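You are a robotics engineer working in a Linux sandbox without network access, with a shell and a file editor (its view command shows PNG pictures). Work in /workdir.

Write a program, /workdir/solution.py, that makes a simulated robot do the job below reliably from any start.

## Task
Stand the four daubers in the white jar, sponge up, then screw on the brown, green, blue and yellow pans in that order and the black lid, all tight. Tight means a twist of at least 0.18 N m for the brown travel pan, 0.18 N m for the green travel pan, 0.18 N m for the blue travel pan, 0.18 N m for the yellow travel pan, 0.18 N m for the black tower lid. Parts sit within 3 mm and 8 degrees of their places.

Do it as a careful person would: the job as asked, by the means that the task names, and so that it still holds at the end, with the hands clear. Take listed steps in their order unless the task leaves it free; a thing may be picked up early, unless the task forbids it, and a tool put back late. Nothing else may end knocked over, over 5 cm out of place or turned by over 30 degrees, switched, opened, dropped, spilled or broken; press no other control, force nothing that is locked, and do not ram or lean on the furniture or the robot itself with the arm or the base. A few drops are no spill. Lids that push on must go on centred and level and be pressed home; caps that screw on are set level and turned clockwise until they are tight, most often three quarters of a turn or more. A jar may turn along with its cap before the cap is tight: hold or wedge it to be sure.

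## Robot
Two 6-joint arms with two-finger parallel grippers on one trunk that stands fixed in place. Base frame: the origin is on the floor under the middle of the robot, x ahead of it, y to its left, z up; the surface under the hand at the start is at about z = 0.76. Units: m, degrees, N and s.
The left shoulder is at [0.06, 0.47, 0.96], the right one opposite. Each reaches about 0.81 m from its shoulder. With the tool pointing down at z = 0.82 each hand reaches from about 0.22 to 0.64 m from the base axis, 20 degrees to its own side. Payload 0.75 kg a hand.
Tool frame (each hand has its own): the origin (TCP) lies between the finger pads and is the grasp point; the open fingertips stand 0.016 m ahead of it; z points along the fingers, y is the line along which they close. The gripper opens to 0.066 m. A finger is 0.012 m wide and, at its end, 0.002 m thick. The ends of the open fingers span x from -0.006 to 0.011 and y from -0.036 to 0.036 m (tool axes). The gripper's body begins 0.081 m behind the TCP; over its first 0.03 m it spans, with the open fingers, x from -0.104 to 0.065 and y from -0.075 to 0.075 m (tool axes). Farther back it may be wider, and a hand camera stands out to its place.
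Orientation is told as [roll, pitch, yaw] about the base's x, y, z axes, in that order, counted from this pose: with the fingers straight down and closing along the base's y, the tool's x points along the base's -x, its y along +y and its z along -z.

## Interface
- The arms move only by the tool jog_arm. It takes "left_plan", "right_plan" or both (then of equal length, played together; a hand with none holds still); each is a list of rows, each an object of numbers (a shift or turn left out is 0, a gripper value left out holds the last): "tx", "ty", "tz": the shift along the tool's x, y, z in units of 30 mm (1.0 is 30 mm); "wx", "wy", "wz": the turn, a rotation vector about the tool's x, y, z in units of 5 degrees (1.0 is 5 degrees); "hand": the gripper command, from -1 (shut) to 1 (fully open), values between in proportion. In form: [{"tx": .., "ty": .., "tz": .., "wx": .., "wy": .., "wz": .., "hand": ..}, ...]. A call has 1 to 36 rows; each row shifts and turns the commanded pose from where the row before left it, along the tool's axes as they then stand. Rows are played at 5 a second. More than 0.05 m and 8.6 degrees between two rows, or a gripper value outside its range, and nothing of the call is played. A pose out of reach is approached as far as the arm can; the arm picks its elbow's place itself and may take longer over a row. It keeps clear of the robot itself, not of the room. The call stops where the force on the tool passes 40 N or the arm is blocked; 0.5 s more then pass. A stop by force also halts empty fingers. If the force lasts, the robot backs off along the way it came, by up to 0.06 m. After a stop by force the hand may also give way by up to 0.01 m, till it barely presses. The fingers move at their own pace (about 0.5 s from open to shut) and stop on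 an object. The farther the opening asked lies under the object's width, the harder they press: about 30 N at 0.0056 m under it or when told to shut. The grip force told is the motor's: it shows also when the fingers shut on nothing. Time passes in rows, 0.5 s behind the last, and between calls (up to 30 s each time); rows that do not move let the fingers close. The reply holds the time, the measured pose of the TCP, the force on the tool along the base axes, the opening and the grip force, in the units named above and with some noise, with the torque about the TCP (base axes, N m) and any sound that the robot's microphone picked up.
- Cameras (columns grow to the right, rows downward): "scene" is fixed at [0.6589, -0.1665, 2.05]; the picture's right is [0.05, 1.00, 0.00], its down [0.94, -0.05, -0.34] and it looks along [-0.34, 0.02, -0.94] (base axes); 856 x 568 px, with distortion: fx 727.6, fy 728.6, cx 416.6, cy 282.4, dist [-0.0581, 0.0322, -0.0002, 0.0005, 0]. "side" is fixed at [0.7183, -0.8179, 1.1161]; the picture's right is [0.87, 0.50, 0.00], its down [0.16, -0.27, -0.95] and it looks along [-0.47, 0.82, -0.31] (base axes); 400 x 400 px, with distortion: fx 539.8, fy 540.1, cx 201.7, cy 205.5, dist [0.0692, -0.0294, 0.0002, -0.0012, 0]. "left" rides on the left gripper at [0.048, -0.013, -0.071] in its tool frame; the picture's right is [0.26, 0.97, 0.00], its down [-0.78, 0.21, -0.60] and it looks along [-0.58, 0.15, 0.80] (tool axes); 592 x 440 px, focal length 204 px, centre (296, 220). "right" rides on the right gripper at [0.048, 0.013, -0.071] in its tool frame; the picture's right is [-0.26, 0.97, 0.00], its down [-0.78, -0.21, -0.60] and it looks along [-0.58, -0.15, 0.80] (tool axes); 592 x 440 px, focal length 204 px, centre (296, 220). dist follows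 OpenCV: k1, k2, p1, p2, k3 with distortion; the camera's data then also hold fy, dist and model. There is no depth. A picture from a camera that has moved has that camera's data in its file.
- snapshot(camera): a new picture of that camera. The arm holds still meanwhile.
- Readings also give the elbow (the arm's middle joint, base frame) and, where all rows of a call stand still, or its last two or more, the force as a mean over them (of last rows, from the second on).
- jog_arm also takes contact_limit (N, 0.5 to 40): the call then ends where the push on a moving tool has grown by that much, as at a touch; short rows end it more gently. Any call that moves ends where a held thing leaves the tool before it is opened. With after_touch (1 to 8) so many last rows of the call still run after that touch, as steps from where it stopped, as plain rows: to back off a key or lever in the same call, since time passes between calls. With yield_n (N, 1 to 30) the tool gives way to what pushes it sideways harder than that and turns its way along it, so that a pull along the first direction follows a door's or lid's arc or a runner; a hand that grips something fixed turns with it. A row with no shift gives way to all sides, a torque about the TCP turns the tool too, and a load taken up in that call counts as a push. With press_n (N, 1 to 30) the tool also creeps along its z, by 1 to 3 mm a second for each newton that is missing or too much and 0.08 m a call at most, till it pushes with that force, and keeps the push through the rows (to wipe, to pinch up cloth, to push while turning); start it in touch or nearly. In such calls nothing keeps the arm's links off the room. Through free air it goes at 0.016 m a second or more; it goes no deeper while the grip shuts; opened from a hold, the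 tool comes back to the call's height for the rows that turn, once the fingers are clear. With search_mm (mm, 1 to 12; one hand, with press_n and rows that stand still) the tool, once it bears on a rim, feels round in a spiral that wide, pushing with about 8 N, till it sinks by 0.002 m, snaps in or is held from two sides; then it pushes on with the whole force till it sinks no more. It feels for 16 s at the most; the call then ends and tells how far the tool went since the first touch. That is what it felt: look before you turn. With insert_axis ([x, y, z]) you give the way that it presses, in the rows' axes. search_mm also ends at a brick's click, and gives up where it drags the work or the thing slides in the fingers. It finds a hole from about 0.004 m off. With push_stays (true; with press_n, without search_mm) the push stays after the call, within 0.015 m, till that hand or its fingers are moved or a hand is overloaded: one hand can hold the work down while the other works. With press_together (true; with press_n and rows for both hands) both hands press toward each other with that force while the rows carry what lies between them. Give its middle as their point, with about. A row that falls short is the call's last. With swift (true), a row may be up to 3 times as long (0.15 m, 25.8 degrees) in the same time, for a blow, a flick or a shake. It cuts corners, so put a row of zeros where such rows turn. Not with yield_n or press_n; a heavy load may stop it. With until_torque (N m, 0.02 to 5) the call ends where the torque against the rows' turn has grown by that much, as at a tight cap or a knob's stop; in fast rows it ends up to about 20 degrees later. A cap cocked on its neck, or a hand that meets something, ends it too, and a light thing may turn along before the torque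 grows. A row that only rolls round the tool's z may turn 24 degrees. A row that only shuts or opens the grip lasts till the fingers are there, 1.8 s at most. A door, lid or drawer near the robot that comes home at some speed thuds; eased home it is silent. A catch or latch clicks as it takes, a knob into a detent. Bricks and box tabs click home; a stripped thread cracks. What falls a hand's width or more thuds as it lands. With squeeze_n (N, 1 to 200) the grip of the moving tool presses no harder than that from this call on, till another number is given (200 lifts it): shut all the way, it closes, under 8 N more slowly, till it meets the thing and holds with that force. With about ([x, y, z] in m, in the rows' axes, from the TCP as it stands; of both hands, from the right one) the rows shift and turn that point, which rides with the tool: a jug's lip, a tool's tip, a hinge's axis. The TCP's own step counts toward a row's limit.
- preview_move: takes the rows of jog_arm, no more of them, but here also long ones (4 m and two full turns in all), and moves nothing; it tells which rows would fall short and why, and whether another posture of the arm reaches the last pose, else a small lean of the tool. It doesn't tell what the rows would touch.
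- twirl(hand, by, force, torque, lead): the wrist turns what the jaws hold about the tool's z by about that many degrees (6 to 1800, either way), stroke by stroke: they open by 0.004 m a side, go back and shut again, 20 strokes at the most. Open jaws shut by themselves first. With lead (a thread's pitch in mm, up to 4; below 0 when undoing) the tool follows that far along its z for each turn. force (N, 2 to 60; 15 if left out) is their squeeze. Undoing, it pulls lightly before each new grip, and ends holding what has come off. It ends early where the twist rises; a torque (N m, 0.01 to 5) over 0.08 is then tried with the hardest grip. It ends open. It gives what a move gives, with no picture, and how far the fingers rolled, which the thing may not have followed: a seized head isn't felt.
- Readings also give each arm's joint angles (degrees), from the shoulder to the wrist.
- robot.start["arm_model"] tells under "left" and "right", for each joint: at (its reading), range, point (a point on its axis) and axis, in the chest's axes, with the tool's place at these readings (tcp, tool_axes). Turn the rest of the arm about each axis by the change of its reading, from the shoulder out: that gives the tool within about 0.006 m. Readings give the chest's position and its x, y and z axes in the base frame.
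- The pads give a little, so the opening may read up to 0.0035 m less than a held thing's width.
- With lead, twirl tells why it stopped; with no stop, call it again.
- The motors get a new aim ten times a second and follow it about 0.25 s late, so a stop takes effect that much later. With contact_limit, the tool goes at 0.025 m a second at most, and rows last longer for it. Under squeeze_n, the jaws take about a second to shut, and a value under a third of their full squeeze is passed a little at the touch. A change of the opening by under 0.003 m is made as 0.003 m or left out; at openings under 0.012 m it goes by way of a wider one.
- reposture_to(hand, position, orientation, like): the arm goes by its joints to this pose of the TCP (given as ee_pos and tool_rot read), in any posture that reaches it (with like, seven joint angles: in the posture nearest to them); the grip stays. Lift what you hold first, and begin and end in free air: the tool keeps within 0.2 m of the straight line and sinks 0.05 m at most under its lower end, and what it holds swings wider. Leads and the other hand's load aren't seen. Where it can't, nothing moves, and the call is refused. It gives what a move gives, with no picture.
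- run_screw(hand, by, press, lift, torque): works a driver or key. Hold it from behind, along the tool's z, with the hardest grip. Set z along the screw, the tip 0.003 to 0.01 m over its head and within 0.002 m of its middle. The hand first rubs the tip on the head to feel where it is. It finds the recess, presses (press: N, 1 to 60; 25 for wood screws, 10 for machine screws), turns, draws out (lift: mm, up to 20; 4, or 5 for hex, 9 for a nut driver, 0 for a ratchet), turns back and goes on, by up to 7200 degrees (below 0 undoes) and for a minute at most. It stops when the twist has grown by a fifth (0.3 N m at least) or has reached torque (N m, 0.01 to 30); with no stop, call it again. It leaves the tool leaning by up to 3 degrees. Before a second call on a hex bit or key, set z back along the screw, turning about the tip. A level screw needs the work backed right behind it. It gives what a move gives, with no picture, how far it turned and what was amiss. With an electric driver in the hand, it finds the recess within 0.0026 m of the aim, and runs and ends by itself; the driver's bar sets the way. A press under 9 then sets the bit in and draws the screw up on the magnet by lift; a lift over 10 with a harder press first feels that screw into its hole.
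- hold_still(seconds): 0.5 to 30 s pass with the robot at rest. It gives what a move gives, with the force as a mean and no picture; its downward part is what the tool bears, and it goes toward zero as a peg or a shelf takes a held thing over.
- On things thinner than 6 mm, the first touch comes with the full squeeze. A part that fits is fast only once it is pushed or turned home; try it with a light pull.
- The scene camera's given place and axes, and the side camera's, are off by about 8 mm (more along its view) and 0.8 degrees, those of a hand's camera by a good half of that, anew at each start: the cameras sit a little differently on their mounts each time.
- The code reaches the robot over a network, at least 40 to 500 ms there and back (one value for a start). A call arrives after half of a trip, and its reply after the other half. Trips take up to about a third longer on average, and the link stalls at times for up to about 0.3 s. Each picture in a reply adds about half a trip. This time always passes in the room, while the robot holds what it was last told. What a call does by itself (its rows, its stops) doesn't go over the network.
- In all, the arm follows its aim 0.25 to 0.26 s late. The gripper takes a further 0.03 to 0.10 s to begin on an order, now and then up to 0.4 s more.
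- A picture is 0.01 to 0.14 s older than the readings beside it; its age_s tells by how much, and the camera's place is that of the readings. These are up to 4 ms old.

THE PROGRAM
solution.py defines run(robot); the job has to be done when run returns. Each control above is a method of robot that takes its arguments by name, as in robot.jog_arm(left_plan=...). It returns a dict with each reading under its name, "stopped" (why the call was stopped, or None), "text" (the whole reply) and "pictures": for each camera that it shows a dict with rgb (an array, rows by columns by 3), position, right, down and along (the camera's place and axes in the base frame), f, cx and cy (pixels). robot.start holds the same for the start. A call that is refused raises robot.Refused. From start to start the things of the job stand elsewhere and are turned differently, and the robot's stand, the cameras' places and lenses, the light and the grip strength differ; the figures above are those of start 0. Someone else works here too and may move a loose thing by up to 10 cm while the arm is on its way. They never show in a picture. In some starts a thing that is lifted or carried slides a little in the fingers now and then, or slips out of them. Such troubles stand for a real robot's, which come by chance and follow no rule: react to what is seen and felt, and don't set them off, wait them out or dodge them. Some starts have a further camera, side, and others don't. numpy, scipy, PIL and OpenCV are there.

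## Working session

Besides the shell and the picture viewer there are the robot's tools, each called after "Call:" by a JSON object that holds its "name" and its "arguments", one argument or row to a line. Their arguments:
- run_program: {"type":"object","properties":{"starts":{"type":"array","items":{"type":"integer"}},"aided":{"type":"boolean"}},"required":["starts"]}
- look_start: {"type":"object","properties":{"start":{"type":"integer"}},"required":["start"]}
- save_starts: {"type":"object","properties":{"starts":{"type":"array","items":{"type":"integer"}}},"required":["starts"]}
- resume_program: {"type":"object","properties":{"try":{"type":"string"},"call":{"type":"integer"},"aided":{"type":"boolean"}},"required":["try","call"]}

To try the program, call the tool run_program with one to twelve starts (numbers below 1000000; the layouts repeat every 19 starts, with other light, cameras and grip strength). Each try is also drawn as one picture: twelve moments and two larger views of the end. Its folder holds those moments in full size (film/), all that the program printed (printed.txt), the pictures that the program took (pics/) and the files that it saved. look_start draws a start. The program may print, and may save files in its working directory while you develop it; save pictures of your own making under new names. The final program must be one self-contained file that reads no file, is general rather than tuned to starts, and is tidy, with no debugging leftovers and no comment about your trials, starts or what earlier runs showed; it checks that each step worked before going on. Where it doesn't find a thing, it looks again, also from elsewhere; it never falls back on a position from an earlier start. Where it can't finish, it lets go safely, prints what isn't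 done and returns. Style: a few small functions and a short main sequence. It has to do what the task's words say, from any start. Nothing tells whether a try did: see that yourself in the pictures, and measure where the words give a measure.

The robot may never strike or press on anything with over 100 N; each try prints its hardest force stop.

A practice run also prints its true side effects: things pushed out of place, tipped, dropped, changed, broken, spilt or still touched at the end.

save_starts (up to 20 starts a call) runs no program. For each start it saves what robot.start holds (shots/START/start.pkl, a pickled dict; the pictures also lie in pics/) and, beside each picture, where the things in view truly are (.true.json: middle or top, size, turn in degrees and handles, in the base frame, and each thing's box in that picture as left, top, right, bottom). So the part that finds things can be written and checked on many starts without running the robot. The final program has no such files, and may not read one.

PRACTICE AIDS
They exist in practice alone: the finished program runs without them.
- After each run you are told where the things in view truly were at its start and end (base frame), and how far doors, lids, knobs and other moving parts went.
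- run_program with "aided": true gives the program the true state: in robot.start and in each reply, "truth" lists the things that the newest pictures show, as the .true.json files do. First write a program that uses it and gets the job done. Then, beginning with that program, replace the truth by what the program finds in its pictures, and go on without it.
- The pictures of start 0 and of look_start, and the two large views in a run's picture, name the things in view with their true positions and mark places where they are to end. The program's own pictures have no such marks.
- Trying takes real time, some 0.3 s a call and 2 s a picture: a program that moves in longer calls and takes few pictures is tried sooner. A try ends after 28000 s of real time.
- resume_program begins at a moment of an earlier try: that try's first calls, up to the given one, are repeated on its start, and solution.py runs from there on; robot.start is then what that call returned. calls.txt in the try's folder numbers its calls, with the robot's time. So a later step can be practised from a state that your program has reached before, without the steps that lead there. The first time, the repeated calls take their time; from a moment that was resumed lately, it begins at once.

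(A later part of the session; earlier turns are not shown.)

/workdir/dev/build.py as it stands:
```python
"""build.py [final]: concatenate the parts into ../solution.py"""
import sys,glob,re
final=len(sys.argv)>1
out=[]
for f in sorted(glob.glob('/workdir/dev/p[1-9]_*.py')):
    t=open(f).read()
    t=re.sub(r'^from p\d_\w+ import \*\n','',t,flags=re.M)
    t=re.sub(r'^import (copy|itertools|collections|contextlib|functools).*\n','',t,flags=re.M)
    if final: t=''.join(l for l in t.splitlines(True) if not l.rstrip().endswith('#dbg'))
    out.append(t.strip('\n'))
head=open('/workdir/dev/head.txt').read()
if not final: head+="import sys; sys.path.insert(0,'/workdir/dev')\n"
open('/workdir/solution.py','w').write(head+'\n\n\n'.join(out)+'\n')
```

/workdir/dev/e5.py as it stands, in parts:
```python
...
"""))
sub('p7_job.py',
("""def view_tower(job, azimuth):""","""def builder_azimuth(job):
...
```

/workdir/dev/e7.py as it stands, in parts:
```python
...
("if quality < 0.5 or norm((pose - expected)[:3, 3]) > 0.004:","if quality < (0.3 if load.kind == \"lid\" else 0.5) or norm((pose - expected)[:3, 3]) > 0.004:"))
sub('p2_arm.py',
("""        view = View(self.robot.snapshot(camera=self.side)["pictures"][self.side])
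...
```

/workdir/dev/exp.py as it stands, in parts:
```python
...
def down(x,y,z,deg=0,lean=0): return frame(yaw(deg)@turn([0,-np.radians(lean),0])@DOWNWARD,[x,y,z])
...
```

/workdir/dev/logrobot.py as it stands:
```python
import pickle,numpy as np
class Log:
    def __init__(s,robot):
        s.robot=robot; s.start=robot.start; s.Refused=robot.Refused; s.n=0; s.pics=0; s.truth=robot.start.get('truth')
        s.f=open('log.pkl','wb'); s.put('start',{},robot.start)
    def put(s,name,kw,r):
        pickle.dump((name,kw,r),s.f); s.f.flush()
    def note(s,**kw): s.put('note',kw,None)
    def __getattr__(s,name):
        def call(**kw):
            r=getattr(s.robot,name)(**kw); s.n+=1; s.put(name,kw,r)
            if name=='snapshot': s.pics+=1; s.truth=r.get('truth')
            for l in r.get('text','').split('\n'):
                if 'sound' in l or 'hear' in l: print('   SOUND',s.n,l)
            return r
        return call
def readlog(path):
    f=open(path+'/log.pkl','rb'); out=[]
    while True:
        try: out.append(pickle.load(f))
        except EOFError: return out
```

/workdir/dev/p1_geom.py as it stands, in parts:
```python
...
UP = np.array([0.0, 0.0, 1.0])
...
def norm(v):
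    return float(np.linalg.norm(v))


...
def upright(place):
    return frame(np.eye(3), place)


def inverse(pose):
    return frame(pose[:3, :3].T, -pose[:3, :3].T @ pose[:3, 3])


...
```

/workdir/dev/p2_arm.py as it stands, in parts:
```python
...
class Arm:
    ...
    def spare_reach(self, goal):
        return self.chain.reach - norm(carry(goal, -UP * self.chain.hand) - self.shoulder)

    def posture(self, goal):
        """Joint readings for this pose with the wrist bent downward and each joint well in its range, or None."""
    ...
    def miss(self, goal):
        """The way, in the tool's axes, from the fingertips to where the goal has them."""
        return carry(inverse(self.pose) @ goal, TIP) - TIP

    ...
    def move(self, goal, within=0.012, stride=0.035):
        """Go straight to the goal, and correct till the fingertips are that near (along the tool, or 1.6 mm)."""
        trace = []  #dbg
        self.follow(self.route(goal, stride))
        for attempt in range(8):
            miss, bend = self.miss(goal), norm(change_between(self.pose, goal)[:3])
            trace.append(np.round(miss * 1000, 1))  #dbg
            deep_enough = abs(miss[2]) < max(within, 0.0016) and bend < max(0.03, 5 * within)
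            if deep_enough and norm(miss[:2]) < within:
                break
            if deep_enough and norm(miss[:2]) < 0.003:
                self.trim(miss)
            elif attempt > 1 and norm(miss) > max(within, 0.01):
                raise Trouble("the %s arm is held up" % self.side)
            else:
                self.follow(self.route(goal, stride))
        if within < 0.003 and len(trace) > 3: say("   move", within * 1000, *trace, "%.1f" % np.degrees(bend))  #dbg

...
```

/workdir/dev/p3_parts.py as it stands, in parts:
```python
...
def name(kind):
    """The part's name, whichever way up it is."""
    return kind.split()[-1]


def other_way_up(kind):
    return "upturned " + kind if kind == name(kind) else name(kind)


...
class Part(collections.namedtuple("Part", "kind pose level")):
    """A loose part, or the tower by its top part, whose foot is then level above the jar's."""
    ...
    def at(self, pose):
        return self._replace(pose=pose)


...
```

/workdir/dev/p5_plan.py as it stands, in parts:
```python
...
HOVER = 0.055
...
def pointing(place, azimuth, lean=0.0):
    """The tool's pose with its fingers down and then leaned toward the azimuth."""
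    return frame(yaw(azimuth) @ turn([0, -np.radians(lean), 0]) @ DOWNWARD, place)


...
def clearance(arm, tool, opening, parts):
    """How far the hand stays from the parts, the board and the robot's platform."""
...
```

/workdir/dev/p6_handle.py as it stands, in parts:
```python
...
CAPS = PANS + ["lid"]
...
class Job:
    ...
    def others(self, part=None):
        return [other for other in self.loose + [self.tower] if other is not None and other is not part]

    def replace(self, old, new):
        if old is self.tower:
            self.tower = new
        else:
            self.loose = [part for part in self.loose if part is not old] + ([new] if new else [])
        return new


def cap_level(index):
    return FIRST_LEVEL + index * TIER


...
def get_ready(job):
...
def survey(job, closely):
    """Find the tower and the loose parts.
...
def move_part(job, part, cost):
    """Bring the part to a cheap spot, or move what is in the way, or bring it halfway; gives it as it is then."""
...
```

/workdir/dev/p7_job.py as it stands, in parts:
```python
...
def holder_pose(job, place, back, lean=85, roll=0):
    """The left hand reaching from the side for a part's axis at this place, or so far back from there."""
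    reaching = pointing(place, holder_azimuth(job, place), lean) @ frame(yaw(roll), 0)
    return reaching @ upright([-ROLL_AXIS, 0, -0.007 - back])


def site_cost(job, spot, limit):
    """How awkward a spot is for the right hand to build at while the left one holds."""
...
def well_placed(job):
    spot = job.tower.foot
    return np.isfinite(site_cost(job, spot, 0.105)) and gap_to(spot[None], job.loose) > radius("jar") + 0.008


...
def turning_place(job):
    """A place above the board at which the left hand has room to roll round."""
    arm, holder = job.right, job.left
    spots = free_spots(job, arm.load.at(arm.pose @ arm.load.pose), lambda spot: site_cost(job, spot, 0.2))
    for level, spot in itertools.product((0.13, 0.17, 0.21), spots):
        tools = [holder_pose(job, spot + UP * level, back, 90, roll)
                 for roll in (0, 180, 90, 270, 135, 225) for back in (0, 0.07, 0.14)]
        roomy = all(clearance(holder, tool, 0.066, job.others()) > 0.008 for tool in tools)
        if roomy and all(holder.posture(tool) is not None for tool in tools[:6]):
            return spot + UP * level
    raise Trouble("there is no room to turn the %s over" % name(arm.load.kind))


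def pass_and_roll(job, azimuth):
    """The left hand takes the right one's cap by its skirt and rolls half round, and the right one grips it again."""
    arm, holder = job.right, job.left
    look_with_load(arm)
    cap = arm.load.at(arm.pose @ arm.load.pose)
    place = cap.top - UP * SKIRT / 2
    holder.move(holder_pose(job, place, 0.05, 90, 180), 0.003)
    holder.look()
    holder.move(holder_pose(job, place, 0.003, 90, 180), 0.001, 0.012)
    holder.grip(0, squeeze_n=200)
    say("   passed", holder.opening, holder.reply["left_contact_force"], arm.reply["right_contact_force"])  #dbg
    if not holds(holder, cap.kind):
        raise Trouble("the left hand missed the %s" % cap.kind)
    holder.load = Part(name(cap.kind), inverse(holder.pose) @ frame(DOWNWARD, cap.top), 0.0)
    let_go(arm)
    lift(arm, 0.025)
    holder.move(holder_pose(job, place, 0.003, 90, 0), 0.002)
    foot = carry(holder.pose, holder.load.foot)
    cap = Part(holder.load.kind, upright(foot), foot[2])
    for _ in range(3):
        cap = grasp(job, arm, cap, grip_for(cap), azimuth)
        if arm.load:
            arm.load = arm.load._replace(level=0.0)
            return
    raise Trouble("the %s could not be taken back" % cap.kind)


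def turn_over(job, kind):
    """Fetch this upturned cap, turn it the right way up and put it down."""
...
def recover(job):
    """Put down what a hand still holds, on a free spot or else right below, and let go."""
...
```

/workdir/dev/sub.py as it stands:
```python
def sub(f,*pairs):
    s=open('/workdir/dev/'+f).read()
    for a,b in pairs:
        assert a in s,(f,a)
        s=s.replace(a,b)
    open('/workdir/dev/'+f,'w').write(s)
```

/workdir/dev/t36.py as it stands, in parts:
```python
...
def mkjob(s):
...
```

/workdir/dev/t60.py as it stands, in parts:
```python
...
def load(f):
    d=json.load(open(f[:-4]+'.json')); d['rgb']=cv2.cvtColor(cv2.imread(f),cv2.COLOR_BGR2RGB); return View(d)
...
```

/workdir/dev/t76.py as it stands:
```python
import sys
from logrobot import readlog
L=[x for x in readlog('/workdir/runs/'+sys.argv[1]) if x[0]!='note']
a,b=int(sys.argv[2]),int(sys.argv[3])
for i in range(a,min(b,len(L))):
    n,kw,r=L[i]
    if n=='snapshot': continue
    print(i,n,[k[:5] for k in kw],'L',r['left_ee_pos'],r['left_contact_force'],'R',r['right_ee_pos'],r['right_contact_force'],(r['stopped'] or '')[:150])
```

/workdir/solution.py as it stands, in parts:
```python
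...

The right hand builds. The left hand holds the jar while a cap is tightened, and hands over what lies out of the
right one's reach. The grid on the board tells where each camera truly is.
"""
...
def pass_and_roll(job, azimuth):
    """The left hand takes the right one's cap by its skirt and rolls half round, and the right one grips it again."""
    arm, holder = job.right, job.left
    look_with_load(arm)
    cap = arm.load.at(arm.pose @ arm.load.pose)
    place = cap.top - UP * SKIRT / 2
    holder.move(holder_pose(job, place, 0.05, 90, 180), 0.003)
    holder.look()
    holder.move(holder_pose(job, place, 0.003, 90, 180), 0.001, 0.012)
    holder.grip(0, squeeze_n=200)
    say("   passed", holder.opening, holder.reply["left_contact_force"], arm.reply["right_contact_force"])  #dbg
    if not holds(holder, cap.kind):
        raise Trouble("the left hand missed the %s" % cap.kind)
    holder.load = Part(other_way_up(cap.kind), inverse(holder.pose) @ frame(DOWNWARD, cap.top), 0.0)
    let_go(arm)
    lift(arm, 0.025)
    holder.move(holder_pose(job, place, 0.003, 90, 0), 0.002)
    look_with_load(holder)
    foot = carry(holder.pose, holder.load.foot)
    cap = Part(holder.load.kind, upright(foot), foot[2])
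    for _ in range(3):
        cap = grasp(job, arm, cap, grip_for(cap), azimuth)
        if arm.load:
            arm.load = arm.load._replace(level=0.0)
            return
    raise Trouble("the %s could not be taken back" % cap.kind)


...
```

```bash
cd /workdir/dev; python - <<'E'
from sub import sub
sub('p7_job.py',
('''        tools = [holder_pose(job, spot + UP * level, back, 90, roll)
                 for roll in (0, 180, 90, 270, 135, 225) for back in (0, 0.07, 0.14)]
        roomy = all(clearance(holder, tool, 0.066, job.others()) > 0.008 for tool in tools)
        if roomy and all(holder.posture(tool) is not None for tool in tools[:6]):
            return spot + UP * level
''','''        place = spot + UP * level
        tools = [holder_pose(job, place, back, 90, roll)
                 for roll in (0, 180, 90, 270, 135, 225) for back in (0, 0.07, 0.14)]
        roomy = all(clearance(holder, tool, 0.066, job.others()) > 0.008 for tool in tools)
        if roomy and all(holder.posture(tool) is not None for tool in tools[:6]):
            if arm.spare_reach(pointing(place + UP * (HOVER + 0.02), 0)) > 0.01:
                return place
'''))
E
cat > t83.py <<'E'
from t36 import *
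for s in range(19):
    job=mkjob(s); print(s,end=' ')
    import io,contextlib as cl
    with cl.redirect_stdout(io.StringIO()):
        for i in range(5):
            if not well_placed(job): move_part(job, job.tower, lambda spot: site_cost(job, spot, 0.08))
    job.loose=[p for p in job.loose if p.kind!='dauber']
    for k in CAPS:
        p=next(p for p in job.loose if p.kind==k); job.replace(p,None)
        job.right.load=p.at(inverse(job.right.pose)@p.pose); t=time.time()
        try:
            pl=turning_place(job); a=job.left.posture(holder_pose(job,pl,0,90,180)); b=job.left.posture(holder_pose(job,pl,0,90,0))
            print((pl*1e3).astype(int),'%d/%d/%d>%d'%(*np.degrees(a[3:]),np.degrees(b[5])),end=' ')
        except Trouble as e: print('NONE',end=' ')
        l=cap_level(CAPS.index(k)); job.tower=Part(k,upright(job.tower.foot+UP*l),l)
    print('%.1fs'%(time.time()-t))
E
python t83.py
```

```text
0 [ 15  29 130] 126/55/37>-141 [ 45  44 130] 126/55/37>-141 [ 45  44 130] 126/55/37>-141 [ 45  44 130] 126/55/37>-141 [ 45  44 130] 126/55/37>-141 0.1s
1 [ 15 -90 130] 118/47/51>-128 [-75  29 130] 130/65/25>-153 [-75  29 130] 130/65/25>-153 [-75  29 130] 130/65/25>-153 [-75  29 130] 130/65/25>-153 0.1s
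2 [  45 -120  130] 126/55/37>-142 [  45 -120  130] 126/55/37>-142 [  45 -120  130] 126/55/37>-142 [  45 -120  130] 126/55/37>-142 [  45 -105  130] 127/57/35>-144 0.2s
3 [ 15 -75 130] 125/55/38>-141 [ 15 -75 130] 125/55/38>-141 [ 15 -75 130] 125/55/38>-141 [ 30 -75 130] 125/54/39>-139 [ 30 -60 130] 126/55/37>-142 0.2s
4 [ 15  74 130] 129/63/27>-151 [-30 -30 130] 125/54/39>-139 [ 15  74 130] 129/63/27>-151 [-30  74 130] 130/65/25>-153 [-30  74 130] 130/65/25>-153 0.1s
5 [  0 -45 130] 126/56/36>-143 [  0 -45 130] 126/56/36>-143 [  0 -60 130] 125/55/38>-140 [ 15 -45 130] 126/55/37>-141 [ 15 -45 130] 126/55/37>-141 0.1s
6 [ -30 -120  130] 125/54/38>-140 [-45 -90 130] 128/58/33>-146 [-45 -90 130] 128/58/33>-146 [-45 -15 130] 130/66/24>-154 [-45 -15 130] 130/66/24>-154 0.1s
7 [-30 -45 170] 123/53/42>-137 [ 60  14 130] 125/55/38>-141 [ 60  14 130] 125/55/38>-141 [ 30   0 130] 126/56/37>-142 [ 45   0 130] 125/54/38>-140 0.2s
8 [  0 -75 130] 126/56/36>-143 [  0 -75 130] 126/56/36>-143 [  0 -90 130] 125/55/38>-140 [ 15 -90 130] 125/54/39>-139 [ 15 -75 130] 126/55/37>-141 0.2s
9 [  0 -60 130] 127/57/35>-144 [ -15 -135  130] 121/50/45>-133 [ -15 -105  130] 124/53/40>-139 [   0 -105  130] 124/52/41>-137 [  0 -90 130] 125/54/39>-140 0.1s
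10 [  0 -45 130] 128/59/32>-146 [  0 -45 130] 128/59/32>-146 [  0 -45 130] 128/59/32>-146 [ 15 -45 130] 127/58/33>-145 [ 30 -60 130] 126/56/37>-142 0.1s
11 [-75   0 130] 130/66/25>-154 [-75   0 130] 130/66/25>-154 [-75   0 130] 130/66/25>-154 [   0 -105  130] 122/51/44>-134 [  0 -75 130] 125/54/39>-139 0.2s
12 [ 30 -60 130] 126/56/36>-143 [ 30 -60 130] 126/56/36>-143 [ 30 -60 130] 126/56/36>-143 [ 30 -60 130] 126/56/36>-143 [ 45 -60 130] 126/55/37>-141 0.1s
13 [-45   0 130] 125/54/39>-139 [-15   0 130] 123/52/42>-137 [-15  29 130] 126/55/37>-141 [  0  29 130] 125/54/39>-140 [ 15  29 130] 124/53/40>-138 0.2s
14 [-75  29 130] 130/68/23>-156 [-75  29 130] 130/68/23>-156 [-75  29 130] 130/68/23>-156 [-75  29 130] 130/68/23>-156 [ 30 -45 130] 125/55/38>-140 0.1s
15 [-45  29 130] 130/65/26>-153 [-45  44 130] 130/67/24>-154 [-45  44 130] 130/67/24>-154 [-45  44 130] 130/67/24>-154 [ 45 -30 130] 125/54/38>-140 0.1s
16 [  0 -75 130] 126/56/36>-142 [  0 -75 130] 126/56/36>-142 [  0 -75 130] 126/56/36>-142 [  0 -75 130] 126/56/36>-142 [-75 -15 130] 130/66/25>-153 0.1s
17 [ -15 -120  130] 127/57/35>-143 [-45 -30 130] 130/67/23>-155 [-45 -30 130] 130/67/23>-155 [-45 -30 130] 130/67/23>-155 [-45 -30 130] 130/67/23>-155 0.2s
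18 [-45 -45 170] 128/62/30>-148 [-45 -15 130] 130/68/23>-156 [ -30 -105  130] 127/58/34>-145 [-30 -90 130] 128/60/32>-147 [-15 -30 130] 130/65/26>-153 0.1s
```

```bash
cd /workdir/dev; python - <<'E'
from sub import sub
sub('p7_job.py',('holder.load = Part(name(cap.kind), inverse','holder.load = Part(other_way_up(cap.kind), inverse'))
E
cat > hook.py <<'E'
def probe(job):
    get_ready(job)
    for kind in CAPS:
        try:
            survey(job,False)
            say('== flip',kind,job.robot.n,job.robot.pics)
            turn_over(job,kind)
        except Trouble as t:
            say('TROUBLE(probe)',t,job.robot.n); recover(job)
    say('==== probe done',job.robot.n)
E
python build.py
```

```text
(no output)
```

Call:
{"name": "run_program", "arguments": {
  "starts": [300,309,12,29],
  "aided": true
}}

```text
start 300: the program ran to its end; ended at 2832 s after 1572 calls; force stops 0; side effects: none; picture: runs/063_start300/film.png
truly, at the start (base frame, m): white dauber jar middle [0.432, -0.101, 0.783], turned -22.0 degrees; dauber middle [0.326, -0.273, 0.78], turned 62.0 degrees; dauber middle [0.248, 0.046, 0.78], turned 150.0 degrees; dauber middle [0.301, 0.008, 0.78], turned 15.0 degrees; dauber middle [0.373, -0.098, 0.78], turned 176.0 degrees; brown travel pan middle [0.415, -0.253, 0.775], turned -166.0 degrees; green travel pan middle [0.37, -0.001, 0.775], turned -138.0 degrees; blue travel pan middle [0.267, -0.264, 0.775], turned -93.0 degrees; yellow travel pan middle [0.457, 0.121, 0.775], turned 59.0 degrees; black tower lid middle [0.414, -0.35, 0.773], turned -69.0 degrees; grey project board middle [0.357, -0.089, 0.763], turned -88.0 degrees; fine red paintbrush middle [0.574, -0.091, 0.768], turned -33.0 degrees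; empty cellophane sleeve middle [0.642, 0.249, 0.76], its own corners [[0.569, 0.274, 0.76], [0.589, 0.192, 0.761], [0.715, 0.223, 0.762], [0.695, 0.306, 0.762]], 100% lying open; red rubber stamp strip middle [0.677, -0.344, 0.762], turned -99.0 degrees; cloud stencil pack middle [0.672, -0.324, 0.764], turned -81.0 degrees; landscape card middle [0.698, -0.138, 0.767], turned -136.0 degrees
truly, at the end (base frame, m): white dauber jar middle [0.409, -0.129, 0.783], turned 22.0 degrees; dauber middle [0.422, -0.135, 0.784], turned 71.0 degrees; dauber middle [0.404, -0.144, 0.784], turned -175.0 degrees; dauber middle [0.395, -0.125, 0.784], turned 36.0 degrees; dauber middle [0.414, -0.118, 0.784], turned 87.0 degrees; brown travel pan middle [0.409, -0.129, 0.805], turned 92.0 degrees; green travel pan middle [0.409, -0.129, 0.819], turned -7.0 degrees; blue travel pan middle [0.409, -0.129, 0.833], turned -175.0 degrees; yellow travel pan middle [0.409, -0.129, 0.847], turned 5.0 degrees; black tower lid middle [0.409, -0.129, 0.858], turned -160.0 degrees; blue card offcut middle [0.565, 0.42, 0.76], turned 14.0 degrees
Tight: brown, turned with 0.84 N m against 0.70 N m in the holding hand.
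Tight: green, turned with 0.57 N m against 0.40 N m in the holding hand.
Tight: blue, turned with 0.54 N m against 0.39 N m in the holding hand.
Tight: yellow, turned with 0.56 N m against 0.37 N m in the holding hand.
Tight: lid, turned with 0.54 N m against 0.37 N m in the holding hand.
The daubers are in the jar, and the pans and the lid are on and tight.

start 309: the program ran to its end; ended at 2921 s after 1690 calls; force stops 1, the hardest at 44 N; side effects: none; picture: runs/063_start309/film.png
truly, at the start (base frame, m): white dauber jar middle [0.314, -0.07, 0.783], turned 158.0 degrees; dauber middle [0.338, -0.216, 0.78], turned 93.0 degrees; dauber middle [0.421, 0.176, 0.78], turned 102.0 degrees; dauber middle [0.277, -0.269, 0.78], turned 160.0 degrees; dauber middle [0.51, -0.248, 0.767], turned 90.0 degrees; brown travel pan middle [0.471, -0.316, 0.775], turned -121.0 degrees; green travel pan middle [0.437, -0.043, 0.775], turned -31.0 degrees; blue travel pan middle [0.423, -0.182, 0.775], turned -112.0 degrees; yellow travel pan middle [0.301, 0.112, 0.775], turned -48.0 degrees; black tower lid middle [0.335, -0.311, 0.773], turned 113.0 degrees; grey project board middle [0.386, -0.065, 0.763], turned -92.0 degrees; fine red paintbrush middle [0.624, -0.091, 0.768], turned -33.0 degrees
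truly, at the end (base frame, m): white dauber jar middle [0.317, -0.062, 0.783], turned 75.0 degrees; dauber middle [0.325, -0.074, 0.784], turned 46.0 degrees; dauber middle [0.308, -0.051, 0.784], turned -131.0 degrees; dauber middle [0.331, -0.057, 0.784], turned 93.0 degrees; dauber middle [0.305, -0.07, 0.784], turned 114.0 degrees; brown travel pan middle [0.317, -0.062, 0.805], turned 10.0 degrees; green travel pan middle [0.317, -0.062, 0.819], turned 168.0 degrees; blue travel pan middle [0.317, -0.062, 0.833], turned 95.0 degrees; yellow travel pan middle [0.317, -0.062, 0.847], turned 40.0 degrees; black tower lid middle [0.317, -0.062, 0.858], turned 4.0 degrees; blue card offcut middle [0.615, 0.42, 0.76], turned 14.0 degrees
Tight: brown, turned with 0.52 N m against 0.44 N m in the holding hand.
Tight: green, turned with 0.54 N m against 0.42 N m in the holding hand.
Tight: blue, turned with 0.59 N m against 0.47 N m in the holding hand.
Tight: yellow, turned with 0.51 N m against 0.33 N m in the holding hand.
Tight: lid, turned with 0.63 N m against 0.49 N m in the holding hand.
The daubers are in the jar, and the pans and the lid are on and tight.

start 12: the program ran to its end; ended at 3185 s after 1824 calls; force stops 0; side effects: none; picture: runs/063_start12/film.png
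truly, at the start (base frame, m): white dauber jar middle [0.471, 0.096, 0.782], turned 58.0 degrees; dauber middle [0.348, 0.094, 0.78], turned -48.0 degrees; dauber middle [0.285, -0.199, 0.78], turned 2.0 degrees; dauber middle [0.453, -0.279, 0.78], turned 166.0 degrees; dauber middle [0.326, -0.141, 0.78], turned -111.0 degrees; brown travel pan middle [0.464, -0.18, 0.775], turned 47.0 degrees; green travel pan middle [0.33, 0.168, 0.775], turned 14.0 degrees; blue travel pan middle [0.263, -0.315, 0.774], turned 127.0 degrees; yellow travel pan middle [0.288, 0.032, 0.775], turned -70.0 degrees; black tower lid middle [0.456, 0.009, 0.773], turned -180.0 degrees; grey project board middle [0.355, -0.05, 0.763], turned -90.0 degrees; fine red paintbrush middle [0.574, -0.041, 0.768], turned -33.0 degrees
truly, at the end (base frame, m): white dauber jar middle [0.372, -0.098, 0.783], turned -21.0 degrees; dauber middle [0.359, -0.104, 0.784], turned -97.0 degrees; dauber middle [0.378, -0.111, 0.784], turned -31.0 degrees; dauber middle [0.366, -0.085, 0.784], turned 105.0 degrees; dauber middle [0.385, -0.092, 0.784], turned 176.0 degrees; brown travel pan middle [0.372, -0.098, 0.805], turned -120.0 degrees; green travel pan middle [0.372, -0.098, 0.819], turned 145.0 degrees; blue travel pan middle [0.372, -0.098, 0.833], turned -71.0 degrees; yellow travel pan middle [0.372, -0.098, 0.847], turned 162.0 degrees; black tower lid middle [0.372, -0.098, 0.858], turned -127.0 degrees; navy card middle [0.59, -0.47, 0.76], turned -4.0 degrees
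Tight: brown, turned with 0.53 N m against 0.36 N m in the holding hand.
Tight: green, turned with 0.78 N m against 0.66 N m in the holding hand.
Tight: blue, turned with 0.59 N m against 0.48 N m in the holding hand.
Tight: yellow, turned with 0.61 N m against 0.45 N m in the holding hand.
Tight: lid, turned with 0.56 N m against 0.46 N m in the holding hand.
The daubers are in the jar, and the pans and the lid are on and tight.

start 29: the program ran to its end; ended at 3319 s after 1806 calls; force stops 0; side effects: none; picture: runs/063_start29/film.png
truly, at the start (base frame, m): white dauber jar middle [0.457, -0.041, 0.783], turned -2.0 degrees; dauber middle [0.479, 0.129, 0.78], turned 143.0 degrees; dauber middle [0.477, -0.19, 0.78], turned 145.0 degrees; dauber middle [0.378, -0.093, 0.78], turned -12.0 degrees; dauber middle [0.298, -0.161, 0.78], turned -133.0 degrees; brown travel pan middle [0.464, -0.276, 0.775], turned 68.0 degrees; green travel pan middle [0.293, 0.088, 0.775], turned -156.0 degrees; blue travel pan middle [0.298, -0.255, 0.775], turned 101.0 degrees; yellow travel pan middle [0.472, 0.074, 0.775], turned 88.0 degrees; black tower lid middle [0.375, -0.161, 0.773], turned 102.0 degrees; grey project board middle [0.375, -0.043, 0.763], turned -89.0 degrees; fine red paintbrush middle [0.624, -0.091, 0.768], turned -33.0 degrees; empty cellophane sleeve middle [0.692, 0.249, 0.76], its own corners [[0.619, 0.274, 0.76], [0.639, 0.192, 0.761], [0.765, 0.224, 0.762], [0.745, 0.306, 0.762]], 100% lying open
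truly, at the end (base frame, m): white dauber jar middle [0.33, -0.116, 0.783], turned -48.0 degrees; dauber middle [0.316, -0.114, 0.784], turned 139.0 degrees; dauber middle [0.33, -0.103, 0.784], turned 57.0 degrees; dauber middle [0.345, -0.115, 0.784], turned -69.0 degrees; dauber middle [0.328, -0.13, 0.784], turned 179.0 degrees; brown travel pan middle [0.33, -0.116, 0.805], turned -132.0 degrees; green travel pan middle [0.33, -0.116, 0.819], turned -39.0 degrees; blue travel pan middle [0.33, -0.116, 0.833], turned -69.0 degrees; yellow travel pan middle [0.33, -0.116, 0.847], turned -108.0 degrees; black tower lid middle [0.33, -0.116, 0.858], turned 41.0 degrees
Tight: brown, turned with 0.66 N m against 0.52 N m in the holding hand.
Tight: green, turned with 0.50 N m against 0.33 N m in the holding hand.
Tight: blue, turned with 0.69 N m against 0.55 N m in the holding hand.
Tight: yellow, turned with 0.62 N m against 0.47 N m in the holding hand.
Tight: lid, turned with 0.55 N m against 0.36 N m in the holding hand.
The daubers are in the jar, and the pans and the lid are on and tight.
```

```bash
cd /workdir/runs; for r in 063_start*; do echo "=== $r"; grep -E "TROUBLE|bad grip|down [0-9]{2}|probe done|DONE" $r/dbg.txt | cut -c1-170; grep SOUND $r/printed.txt; sed -n '/probe done/,$p' $r/dbg.txt | grep -A9 "passed" | grep -E "seen|load" | cut -c1-120; done
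```

```text
=== 063_start12
==== probe done 452
DONE troubles 0 calls 1824
   seen brown [  74.9 -104.9  123.4] tilt [0. 0.] moved [ 0.6 -0.1 -0. ]
   load 178 [ 3.1 -0.2 23.1] tilt [0.3 0.8] was [ 3.5  0.  22.1] tilt [-0.  -0.1] q 1.00
   seen brown [ -74.9 -118.3   -0. ] tilt [ 0. -0.] moved [-0.1 -0.5 -0. ]
   seen green [-44.1  29.3 124.2] tilt [-0.  0.] moved [ 0.8 -0.3 -0. ]
   load 215 [ 4.4 -0.1 22.1] tilt [ 0.1 -0.2] was [ 4.2 -0.  21.6] tilt [-0.   0.1] q 1.00
   seen blue [-44.   30.4 121.8] tilt [-0.1  0. ] moved [0.1 0.2 0. ]
   load 250 [ 2.5  0.  21.4] tilt [0.4 0.5] was [ 2.5 -0.  21.1] tilt [0.3 0.1] q 1.00
   seen yellow [-46.4  -0.  125.1] tilt [-0.   0.1] moved [ 0.3  0.5 -0. ]
   load 286 [ 3.2 -0.2 23.8] tilt [0.1 0.4] was [ 3.9 -0.  22.4] tilt [-0.3  0.2] q 0.99
   seen lid [-44.2  -0.6 126.3] tilt [-0.  0.] moved [ 0.4 -0.6 -0. ]
   load 321 [ 3.3 -0.3 24.5] tilt [-0.2  1.1] was [ 3.1 -0.  22.2] tilt [-0.2  0.1] q 0.99
   seen lid [-74.5   0.8  -0. ] tilt [-0.  0.] moved [-0.  -0.9 -0. ]
=== 063_start29
==== probe done 462
DONE troubles 0 calls 1806
   seen brown [-59.8   2.4 124. ] tilt [0. 0.] moved [ 0.2 -0.3 -0. ]
   load 162 [ 2.4 -0.2 22.9] tilt [0.3 0.4] was [ 2.9 -0.  21.5] tilt [0.  0.2] q 1.00
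   seen green [-57.6  -1.5 120.1] tilt [-0.  0.] moved [-0.  0. -0.]
   load 208 [ 3.2  0.1 22.6] tilt [ 0.5 -0.7] was [ 3.8  0.  22. ] tilt [-0.1 -0.2] q 1.00
   seen blue [-59.7   1.  124.4] tilt [-0.  0.] moved [-0.7  1.4 -0. ]
   load 244 [ 2.3 -0.  24.4] tilt [-0.2 -0.1] was [ 2.6  0.  21.8] tilt [-0.1 -0.1] q 1.00
   seen yellow [ 28.6 -75.3 124.4] tilt [-0.1  0.1] moved [ 0.1  0.1 -0. ]
   load 280 [ 3.2 -0.2 22.9] tilt [1.  0.6] was [ 4.3  0.  22.5] tilt [-0.1 -0. ] q 1.00
   seen lid [ 30.5 -74.8 123. ] tilt [ 0. -0.] moved [-0.2  0.2 -0.1]
   load 315 [ 1.8 -0.1 23.8] tilt [-0.   0.9] was [ 2.4 -0.  22.1] tilt [0.  0.1] q 0.94
   seen lid [ 61.1 -73.9  -0. ] tilt [-0.  0.] moved [ 0.2 -0.2 -0. ]
=== 063_start300
TROUBLE(probe) there is no room to turn the lid over 409
==== probe done 422
DONE troubles 0 calls 1572
   seen brown [-46.1  14.7 122.6] tilt [-0.  0.] moved [-0.2 -0.4 -0. ]
   load 148 [ 2.7 -0.1 22.7] tilt [0.2 0.1] was [ 2.7  0.  22. ] tilt [ 0.2 -0. ] q 0.99
   seen green [-45.6 -59.9 123.1] tilt [-0.1  0. ] moved [ 0.1 -0.4 -0. ]
   load 182 [ 2.7  0.1 21.1] tilt [ 0.  -0.2] was [ 3.3  0.1 22.1] tilt [-0.  -0.3] q 1.00
   seen blue [-45.4 -59.1 124. ] tilt [-0.  0.] moved [-0.6  0.1 -0.1]
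   load 216 [ 3.   0.1 23.4] tilt [ 0.2 -0.8] was [ 3.3  0.  21.7] tilt [-0. -0.] q 1.00
   seen yellow [-29.   29.6 126.5] tilt [-0.1  0. ] moved [-0.2 -0.1  0. ]
   load 250 [ 3.2  0.  21.1] tilt [-0.   0.1] was [ 2.8  0.  20.7] tilt [-0.  -0.1] q 0.99
   seen yellow [-30.6  31.   -0. ] tilt [ 0. -0.] moved [ 0.  -0.9 -0. ]
=== 063_start309
TROUBLE(probe) stopped in row 4 (right hand): the force on the tool passed its limit at 44 N (the readings are from after the stop); the commanded pose is now the measure
==== probe done 411
DONE troubles 0 calls 1690
   seen brown [  0.8  43.6 121.3] tilt [ 0. -0.] moved [ 0.1 -0.2 -0. ]
   load 141 [ 2.9  0.3 22.9] tilt [-0.2 -1.9] was [ 3.1 -0.  22.7] tilt [-0.   0.1] q 1.00
   seen green [ 14.1 -29.9 124.9] tilt [-0.1  0. ] moved [-0.5  0.3 -0. ]
   load 176 [ 1.7  0.2 24.9] tilt [ 1.1 -1.3] was [ 2.2 -0.  22.7] tilt [0. 0.] q 0.98
   seen yellow [ 12.4 -45.1 124. ] tilt [-0.1  0. ] moved [-0.6  1.  -0. ]
   load 232 [ 2.8  0.  23.8] tilt [ 0.1 -0.7] was [ 3.3  0.  21.7] tilt [ 0. -0.] q 1.00
   seen yellow [ 31.3 -29.8   0. ] tilt [-0. -0.] moved [-0.7  0.6  0. ]
   seen lid [ 29.6 -46.6 120. ] tilt [ 0. -0.] moved [ 0.1  0.5 -0.1]
   load 265 [ 1.8  0.  23.8] tilt [0.6 0. ] was [ 3.1  0.  22.4] tilt [ 0.3 -0.3] q 0.99
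   seen lid [ 30.9 -43.4  -0. ] tilt [-0.  0.] moved [-0.1  0.2 -0. ]
```

```bash
cd /workdir/runs; grep -B12 -A3 "TROUBLE" 063_start309/dbg.txt | cut -c1-220; cd ../dev; n=$(grep TROUBLE ../runs/063_start309/dbg.txt | awk '{print $NF}'); python t76.py 063_start309 $((n-9)) $((n+3)) | cut -c1-170
```

```text
   crept [-0.7 -0.3 -0.2]
   passed 0.053 [-0.6, 0.7, 0.1] [-0.7, -0.9, -1.3]
   crept [-0.7 -0.7  0. ]
   seen upturned green [  2.5 -42.3 123.2] tilt [ 0. -0.] moved [-0.5  0.4 -0.1]
   grip 0.0532 26.0 [0.8 0.1 0.6]
   load 30 [ 2.3  0.2 23.2] tilt [-0.6 -0.8] was [ 3.9 -0.  22.1] tilt [-0.2  0.2] q 0.93
   down -0.0
   crept [0.1 0.7 0. ]
   look 38 [-1.6  0.1 -1.4]
survey jar[-70  -7] blu[  43 -117] yel[-90 174] lid[ -42 -249] dau[ 28 241] dau[-100 -210] dau[ -40 -153] dau[ 116 -180]t90 upt[  46 -211] upt[ 32 -14]
== flip blue 210 38
   seen blue [  42.2 -116.1    0. ] tilt [ 0. -0.] moved [-0.7  1.2  0. ]
TROUBLE(probe) stopped in row 4 (right hand): the force on the tool passed its limit at 44 N (the readings are from after the stop); the commanded pose is now the measured one 224
   look 47 [-1.6 -0.2 -1.5]
survey jar[-70  -7] blu[ -9 -97] yel[-90 174] lid[ -42 -249] dau[ 28 241] dau[-100 -210] dau[ -40 -153] dau[ 116 -178]t90 upt[  46 -211] upt[ 32 -14]
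== flip yellow 250 47
215 jog_arm ['right'] L [0.2706, 0.4245, 1.0266] [0.0, -0.7, 0.9] R [0.4328, -0.1778, 0.8002] [-2.4, -3.7, 7.6] 
216 jog_arm ['right'] L [0.2706, 0.4246, 1.0266] [-0.1, -1.3, 0.1] R [0.4335, -0.1773, 0.7999] [3.5, 0.5, 10.8] 
217 jog_arm ['right'] L [0.2706, 0.4246, 1.0265] [-0.3, 0.0, 0.7] R [0.4305, -0.1782, 0.7998] [3.2, -0.2, 13.1] 
218 jog_arm ['right'] L [0.2706, 0.4246, 1.0265] [0.4, -0.9, 0.1] R [0.4268, -0.1789, 0.7994] [-1.2, -2.0, 16.6] 
219 jog_arm ['right'] L [0.2706, 0.4247, 1.0265] [0.1, -0.7, 0.8] R [0.4265, -0.1787, 0.7993] [-1.4, -2.4, 19.0] 
220 jog_arm ['right'] L [0.2706, 0.4247, 1.0265] [1.0, -0.7, 0.6] R [0.4262, -0.1785, 0.7993] [-5.1, -4.1, 21.3] 
221 jog_arm ['right'] L [0.2705, 0.4247, 1.0265] [-0.8, -0.2, -0.2] R [0.4264, -0.1783, 0.7993] [-3.9, -5.8, 21.2] 
222 jog_arm ['right'] L [0.2705, 0.4247, 1.0264] [0.3, 0.4, 0.3] R [0.4269, -0.1782, 0.7995] [-5.2, -5.5, 25.4] 
223 jog_arm ['right'] L [0.2705, 0.4248, 1.0264] [0.4, -0.9, 0.1] R [0.4274, -0.178, 0.7994] [-4.2, -3.8, 29.0] 
224 jog_arm ['right'] L [0.2705, 0.4248, 1.0264] [1.2, -1.0, 0.2] R [0.4283, -0.1783, 0.7952] [1.4, 1.1, -1.8] stopped in row 4 (right hand): the force on the tool passed
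225 jog_arm ['right'] L [0.2705, 0.4248, 1.0264] [0.6, -0.8, 1.0] R [0.429, -0.1779, 0.8287] [3.0, 1.0, 0.2] 
226 jog_arm ['right'] L [0.2705, 0.4248, 1.0264] [0.9, -0.1, -0.3] R [0.2673, -0.4495, 1.0327] [0.0, 1.2, 0.3] 
```

```bash
cd /workdir/dev; cat > t84.py <<'E'
import sys,pickle,numpy as np,glob
def it(path):
    f=open(path+'/log.pkl','rb')
    while True:
        try: yield pickle.load(f)
        except EOFError: return
for run in sorted(glob.glob('/workdir/runs/06[23]_*')):
    F=[];i=0
    for n,kw,r in it(run):
        if n=='note': continue
        if n=='jog_arm' and len(kw)==1:
            s=list(kw)[0][:-5]; f=r[s+'_contact_force']; F.append((round(float(np.linalg.norm(f)),1),round(f[2],1),i))
        i+=1
    a=np.array(F); print(run[-12:],np.percentile(a[:,0],[50,90,99]),sorted(F)[-5:], 'z',sorted(a[:,1])[-3:])
E
python t84.py
```

```text
s/062_start0 [1.9   5.07  9.696] [(7.4, 7.1, 138), (9.0, 0.4, 84), (9.8, 9.2, 197), (33.0, 4.7, 220), (33.6, 6.6, 219)] z [np.float64(6.6), np.float64(7.1), np.float64(9.2)]
/062_start12 [2.    5.16  7.352] [(7.1, -1.3, 240), (7.2, 2.5, 356), (7.4, -0.1, 249), (7.8, -1.8, 237), (16.8, 10.9, 234)] z [np.float64(5.3), np.float64(6.0), np.float64(10.9)]
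/062_start17 [2.    4.7   8.313] [(7.8, -2.5, 200), (7.8, 6.8, 361), (8.7, 8.2, 303), (9.9, 1.8, 151), (10.2, 9.7, 362)] z [np.float64(6.8), np.float64(8.2), np.float64(9.7)]
/062_start29 [2.1   5.    8.322] [(8.1, -0.5, 136), (8.2, -0.6, 131), (8.4, -1.2, 140), (9.2, -0.7, 135), (15.5, 8.1, 121)] z [np.float64(7.5), np.float64(7.5), np.float64(8.1)]
s/062_start3 [ 2.4  6.8 10.9] [(10.0, 6.8, 143), (10.1, 9.5, 243), (11.1, 0.2, 89), (11.6, 4.9, 98), (12.3, 8.0, 142)] z [np.float64(8.0), np.float64(9.4), np.float64(9.5)]
062_start300 [1.9   5.2   8.692] [(8.3, 0.9, 271), (8.6, 1.2, 273), (8.7, 8.5, 167), (8.8, -1.6, 94), (9.1, -1.9, 100)] z [np.float64(5.1), np.float64(5.4), np.float64(8.5)]
062_start309 [ 2.2   6.9  11.51] [(10.5, 1.3, 309), (10.7, -1.2, 300), (11.6, -0.6, 311), (12.6, 12.3, 179), (12.6, 12.4, 192)] z [np.float64(7.7), np.float64(12.3), np.float64(12.4)]
s/062_start7 [ 2.2   6.   10.28] [(9.1, -1.1, 269), (9.8, -0.1, 197), (10.4, -0.7, 194), (10.4, 0.4, 196), (11.3, 1.2, 202)] z [np.float64(2.2), np.float64(3.4), np.float64(4.6)]
/063_start12 [1.85  4.8   8.221] [(9.4, -1.5, 223), (9.5, -0.9, 1685), (10.1, 10.0, 817), (11.3, 11.2, 818), (12.5, 12.4, 819)] z [np.float64(10.0), np.float64(11.2), np.float64(12.4)]
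/063_start29 [2.  4.6 7.9] [(9.2, 0.6, 249), (9.7, -1.1, 292), (10.1, -3.5, 800), (10.4, -3.0, 402), (10.5, -0.5, 227)] z [np.float64(5.7), np.float64(5.8), np.float64(6.2)]
063_start300 [1.95  4.3   7.159] [(8.0, -0.1, 228), (8.1, 1.2, 237), (8.7, 0.4, 365), (8.8, -0.3, 1343), (9.5, -1.5, 324)] z [np.float64(4.0), np.float64(4.3), np.float64(4.3)]
063_start309 [2.2   5.1   9.666] [(19.2, 19.0, 219), (22.3, 21.2, 221), (22.3, 21.3, 220), (26.5, 25.4, 222), (29.5, 29.0, 223)] z [np.float64(21.3), np.float64(25.4), np.float64(29.0)]
```

```bash
cd /workdir/dev; python - <<'E'
from sub import sub
sub('p2_arm.py',
('''            if deep_enough and norm(miss[:2]) < within:
''','''            bearing = self.reply[self.side + "_contact_force"][2] > 16
            if deep_enough and norm(miss[:2]) < within:
'''),
('elif attempt > 1 and norm(miss) > max(within, 0.01):','elif bearing or attempt > 1 and norm(miss) > max(within, 0.01):'))
sub('head.txt',('''The right hand builds. The left hand holds the jar while a cap is tightened, and hands over what lies out of the
right one's reach. The grid on the board tells where each camera truly is.''','''The right hand builds. The left hand holds the jar while a cap is tightened, brings what lies out of the right
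one's reach, and turns over a cap that is upside down. The grid on the board tells where each camera truly is.'''))
E
mv hook.py hook_flip.txt; python build.py final; python check_final.py
```

```text
lines 1794 long [] left []
unused [] []
undefined set()
```

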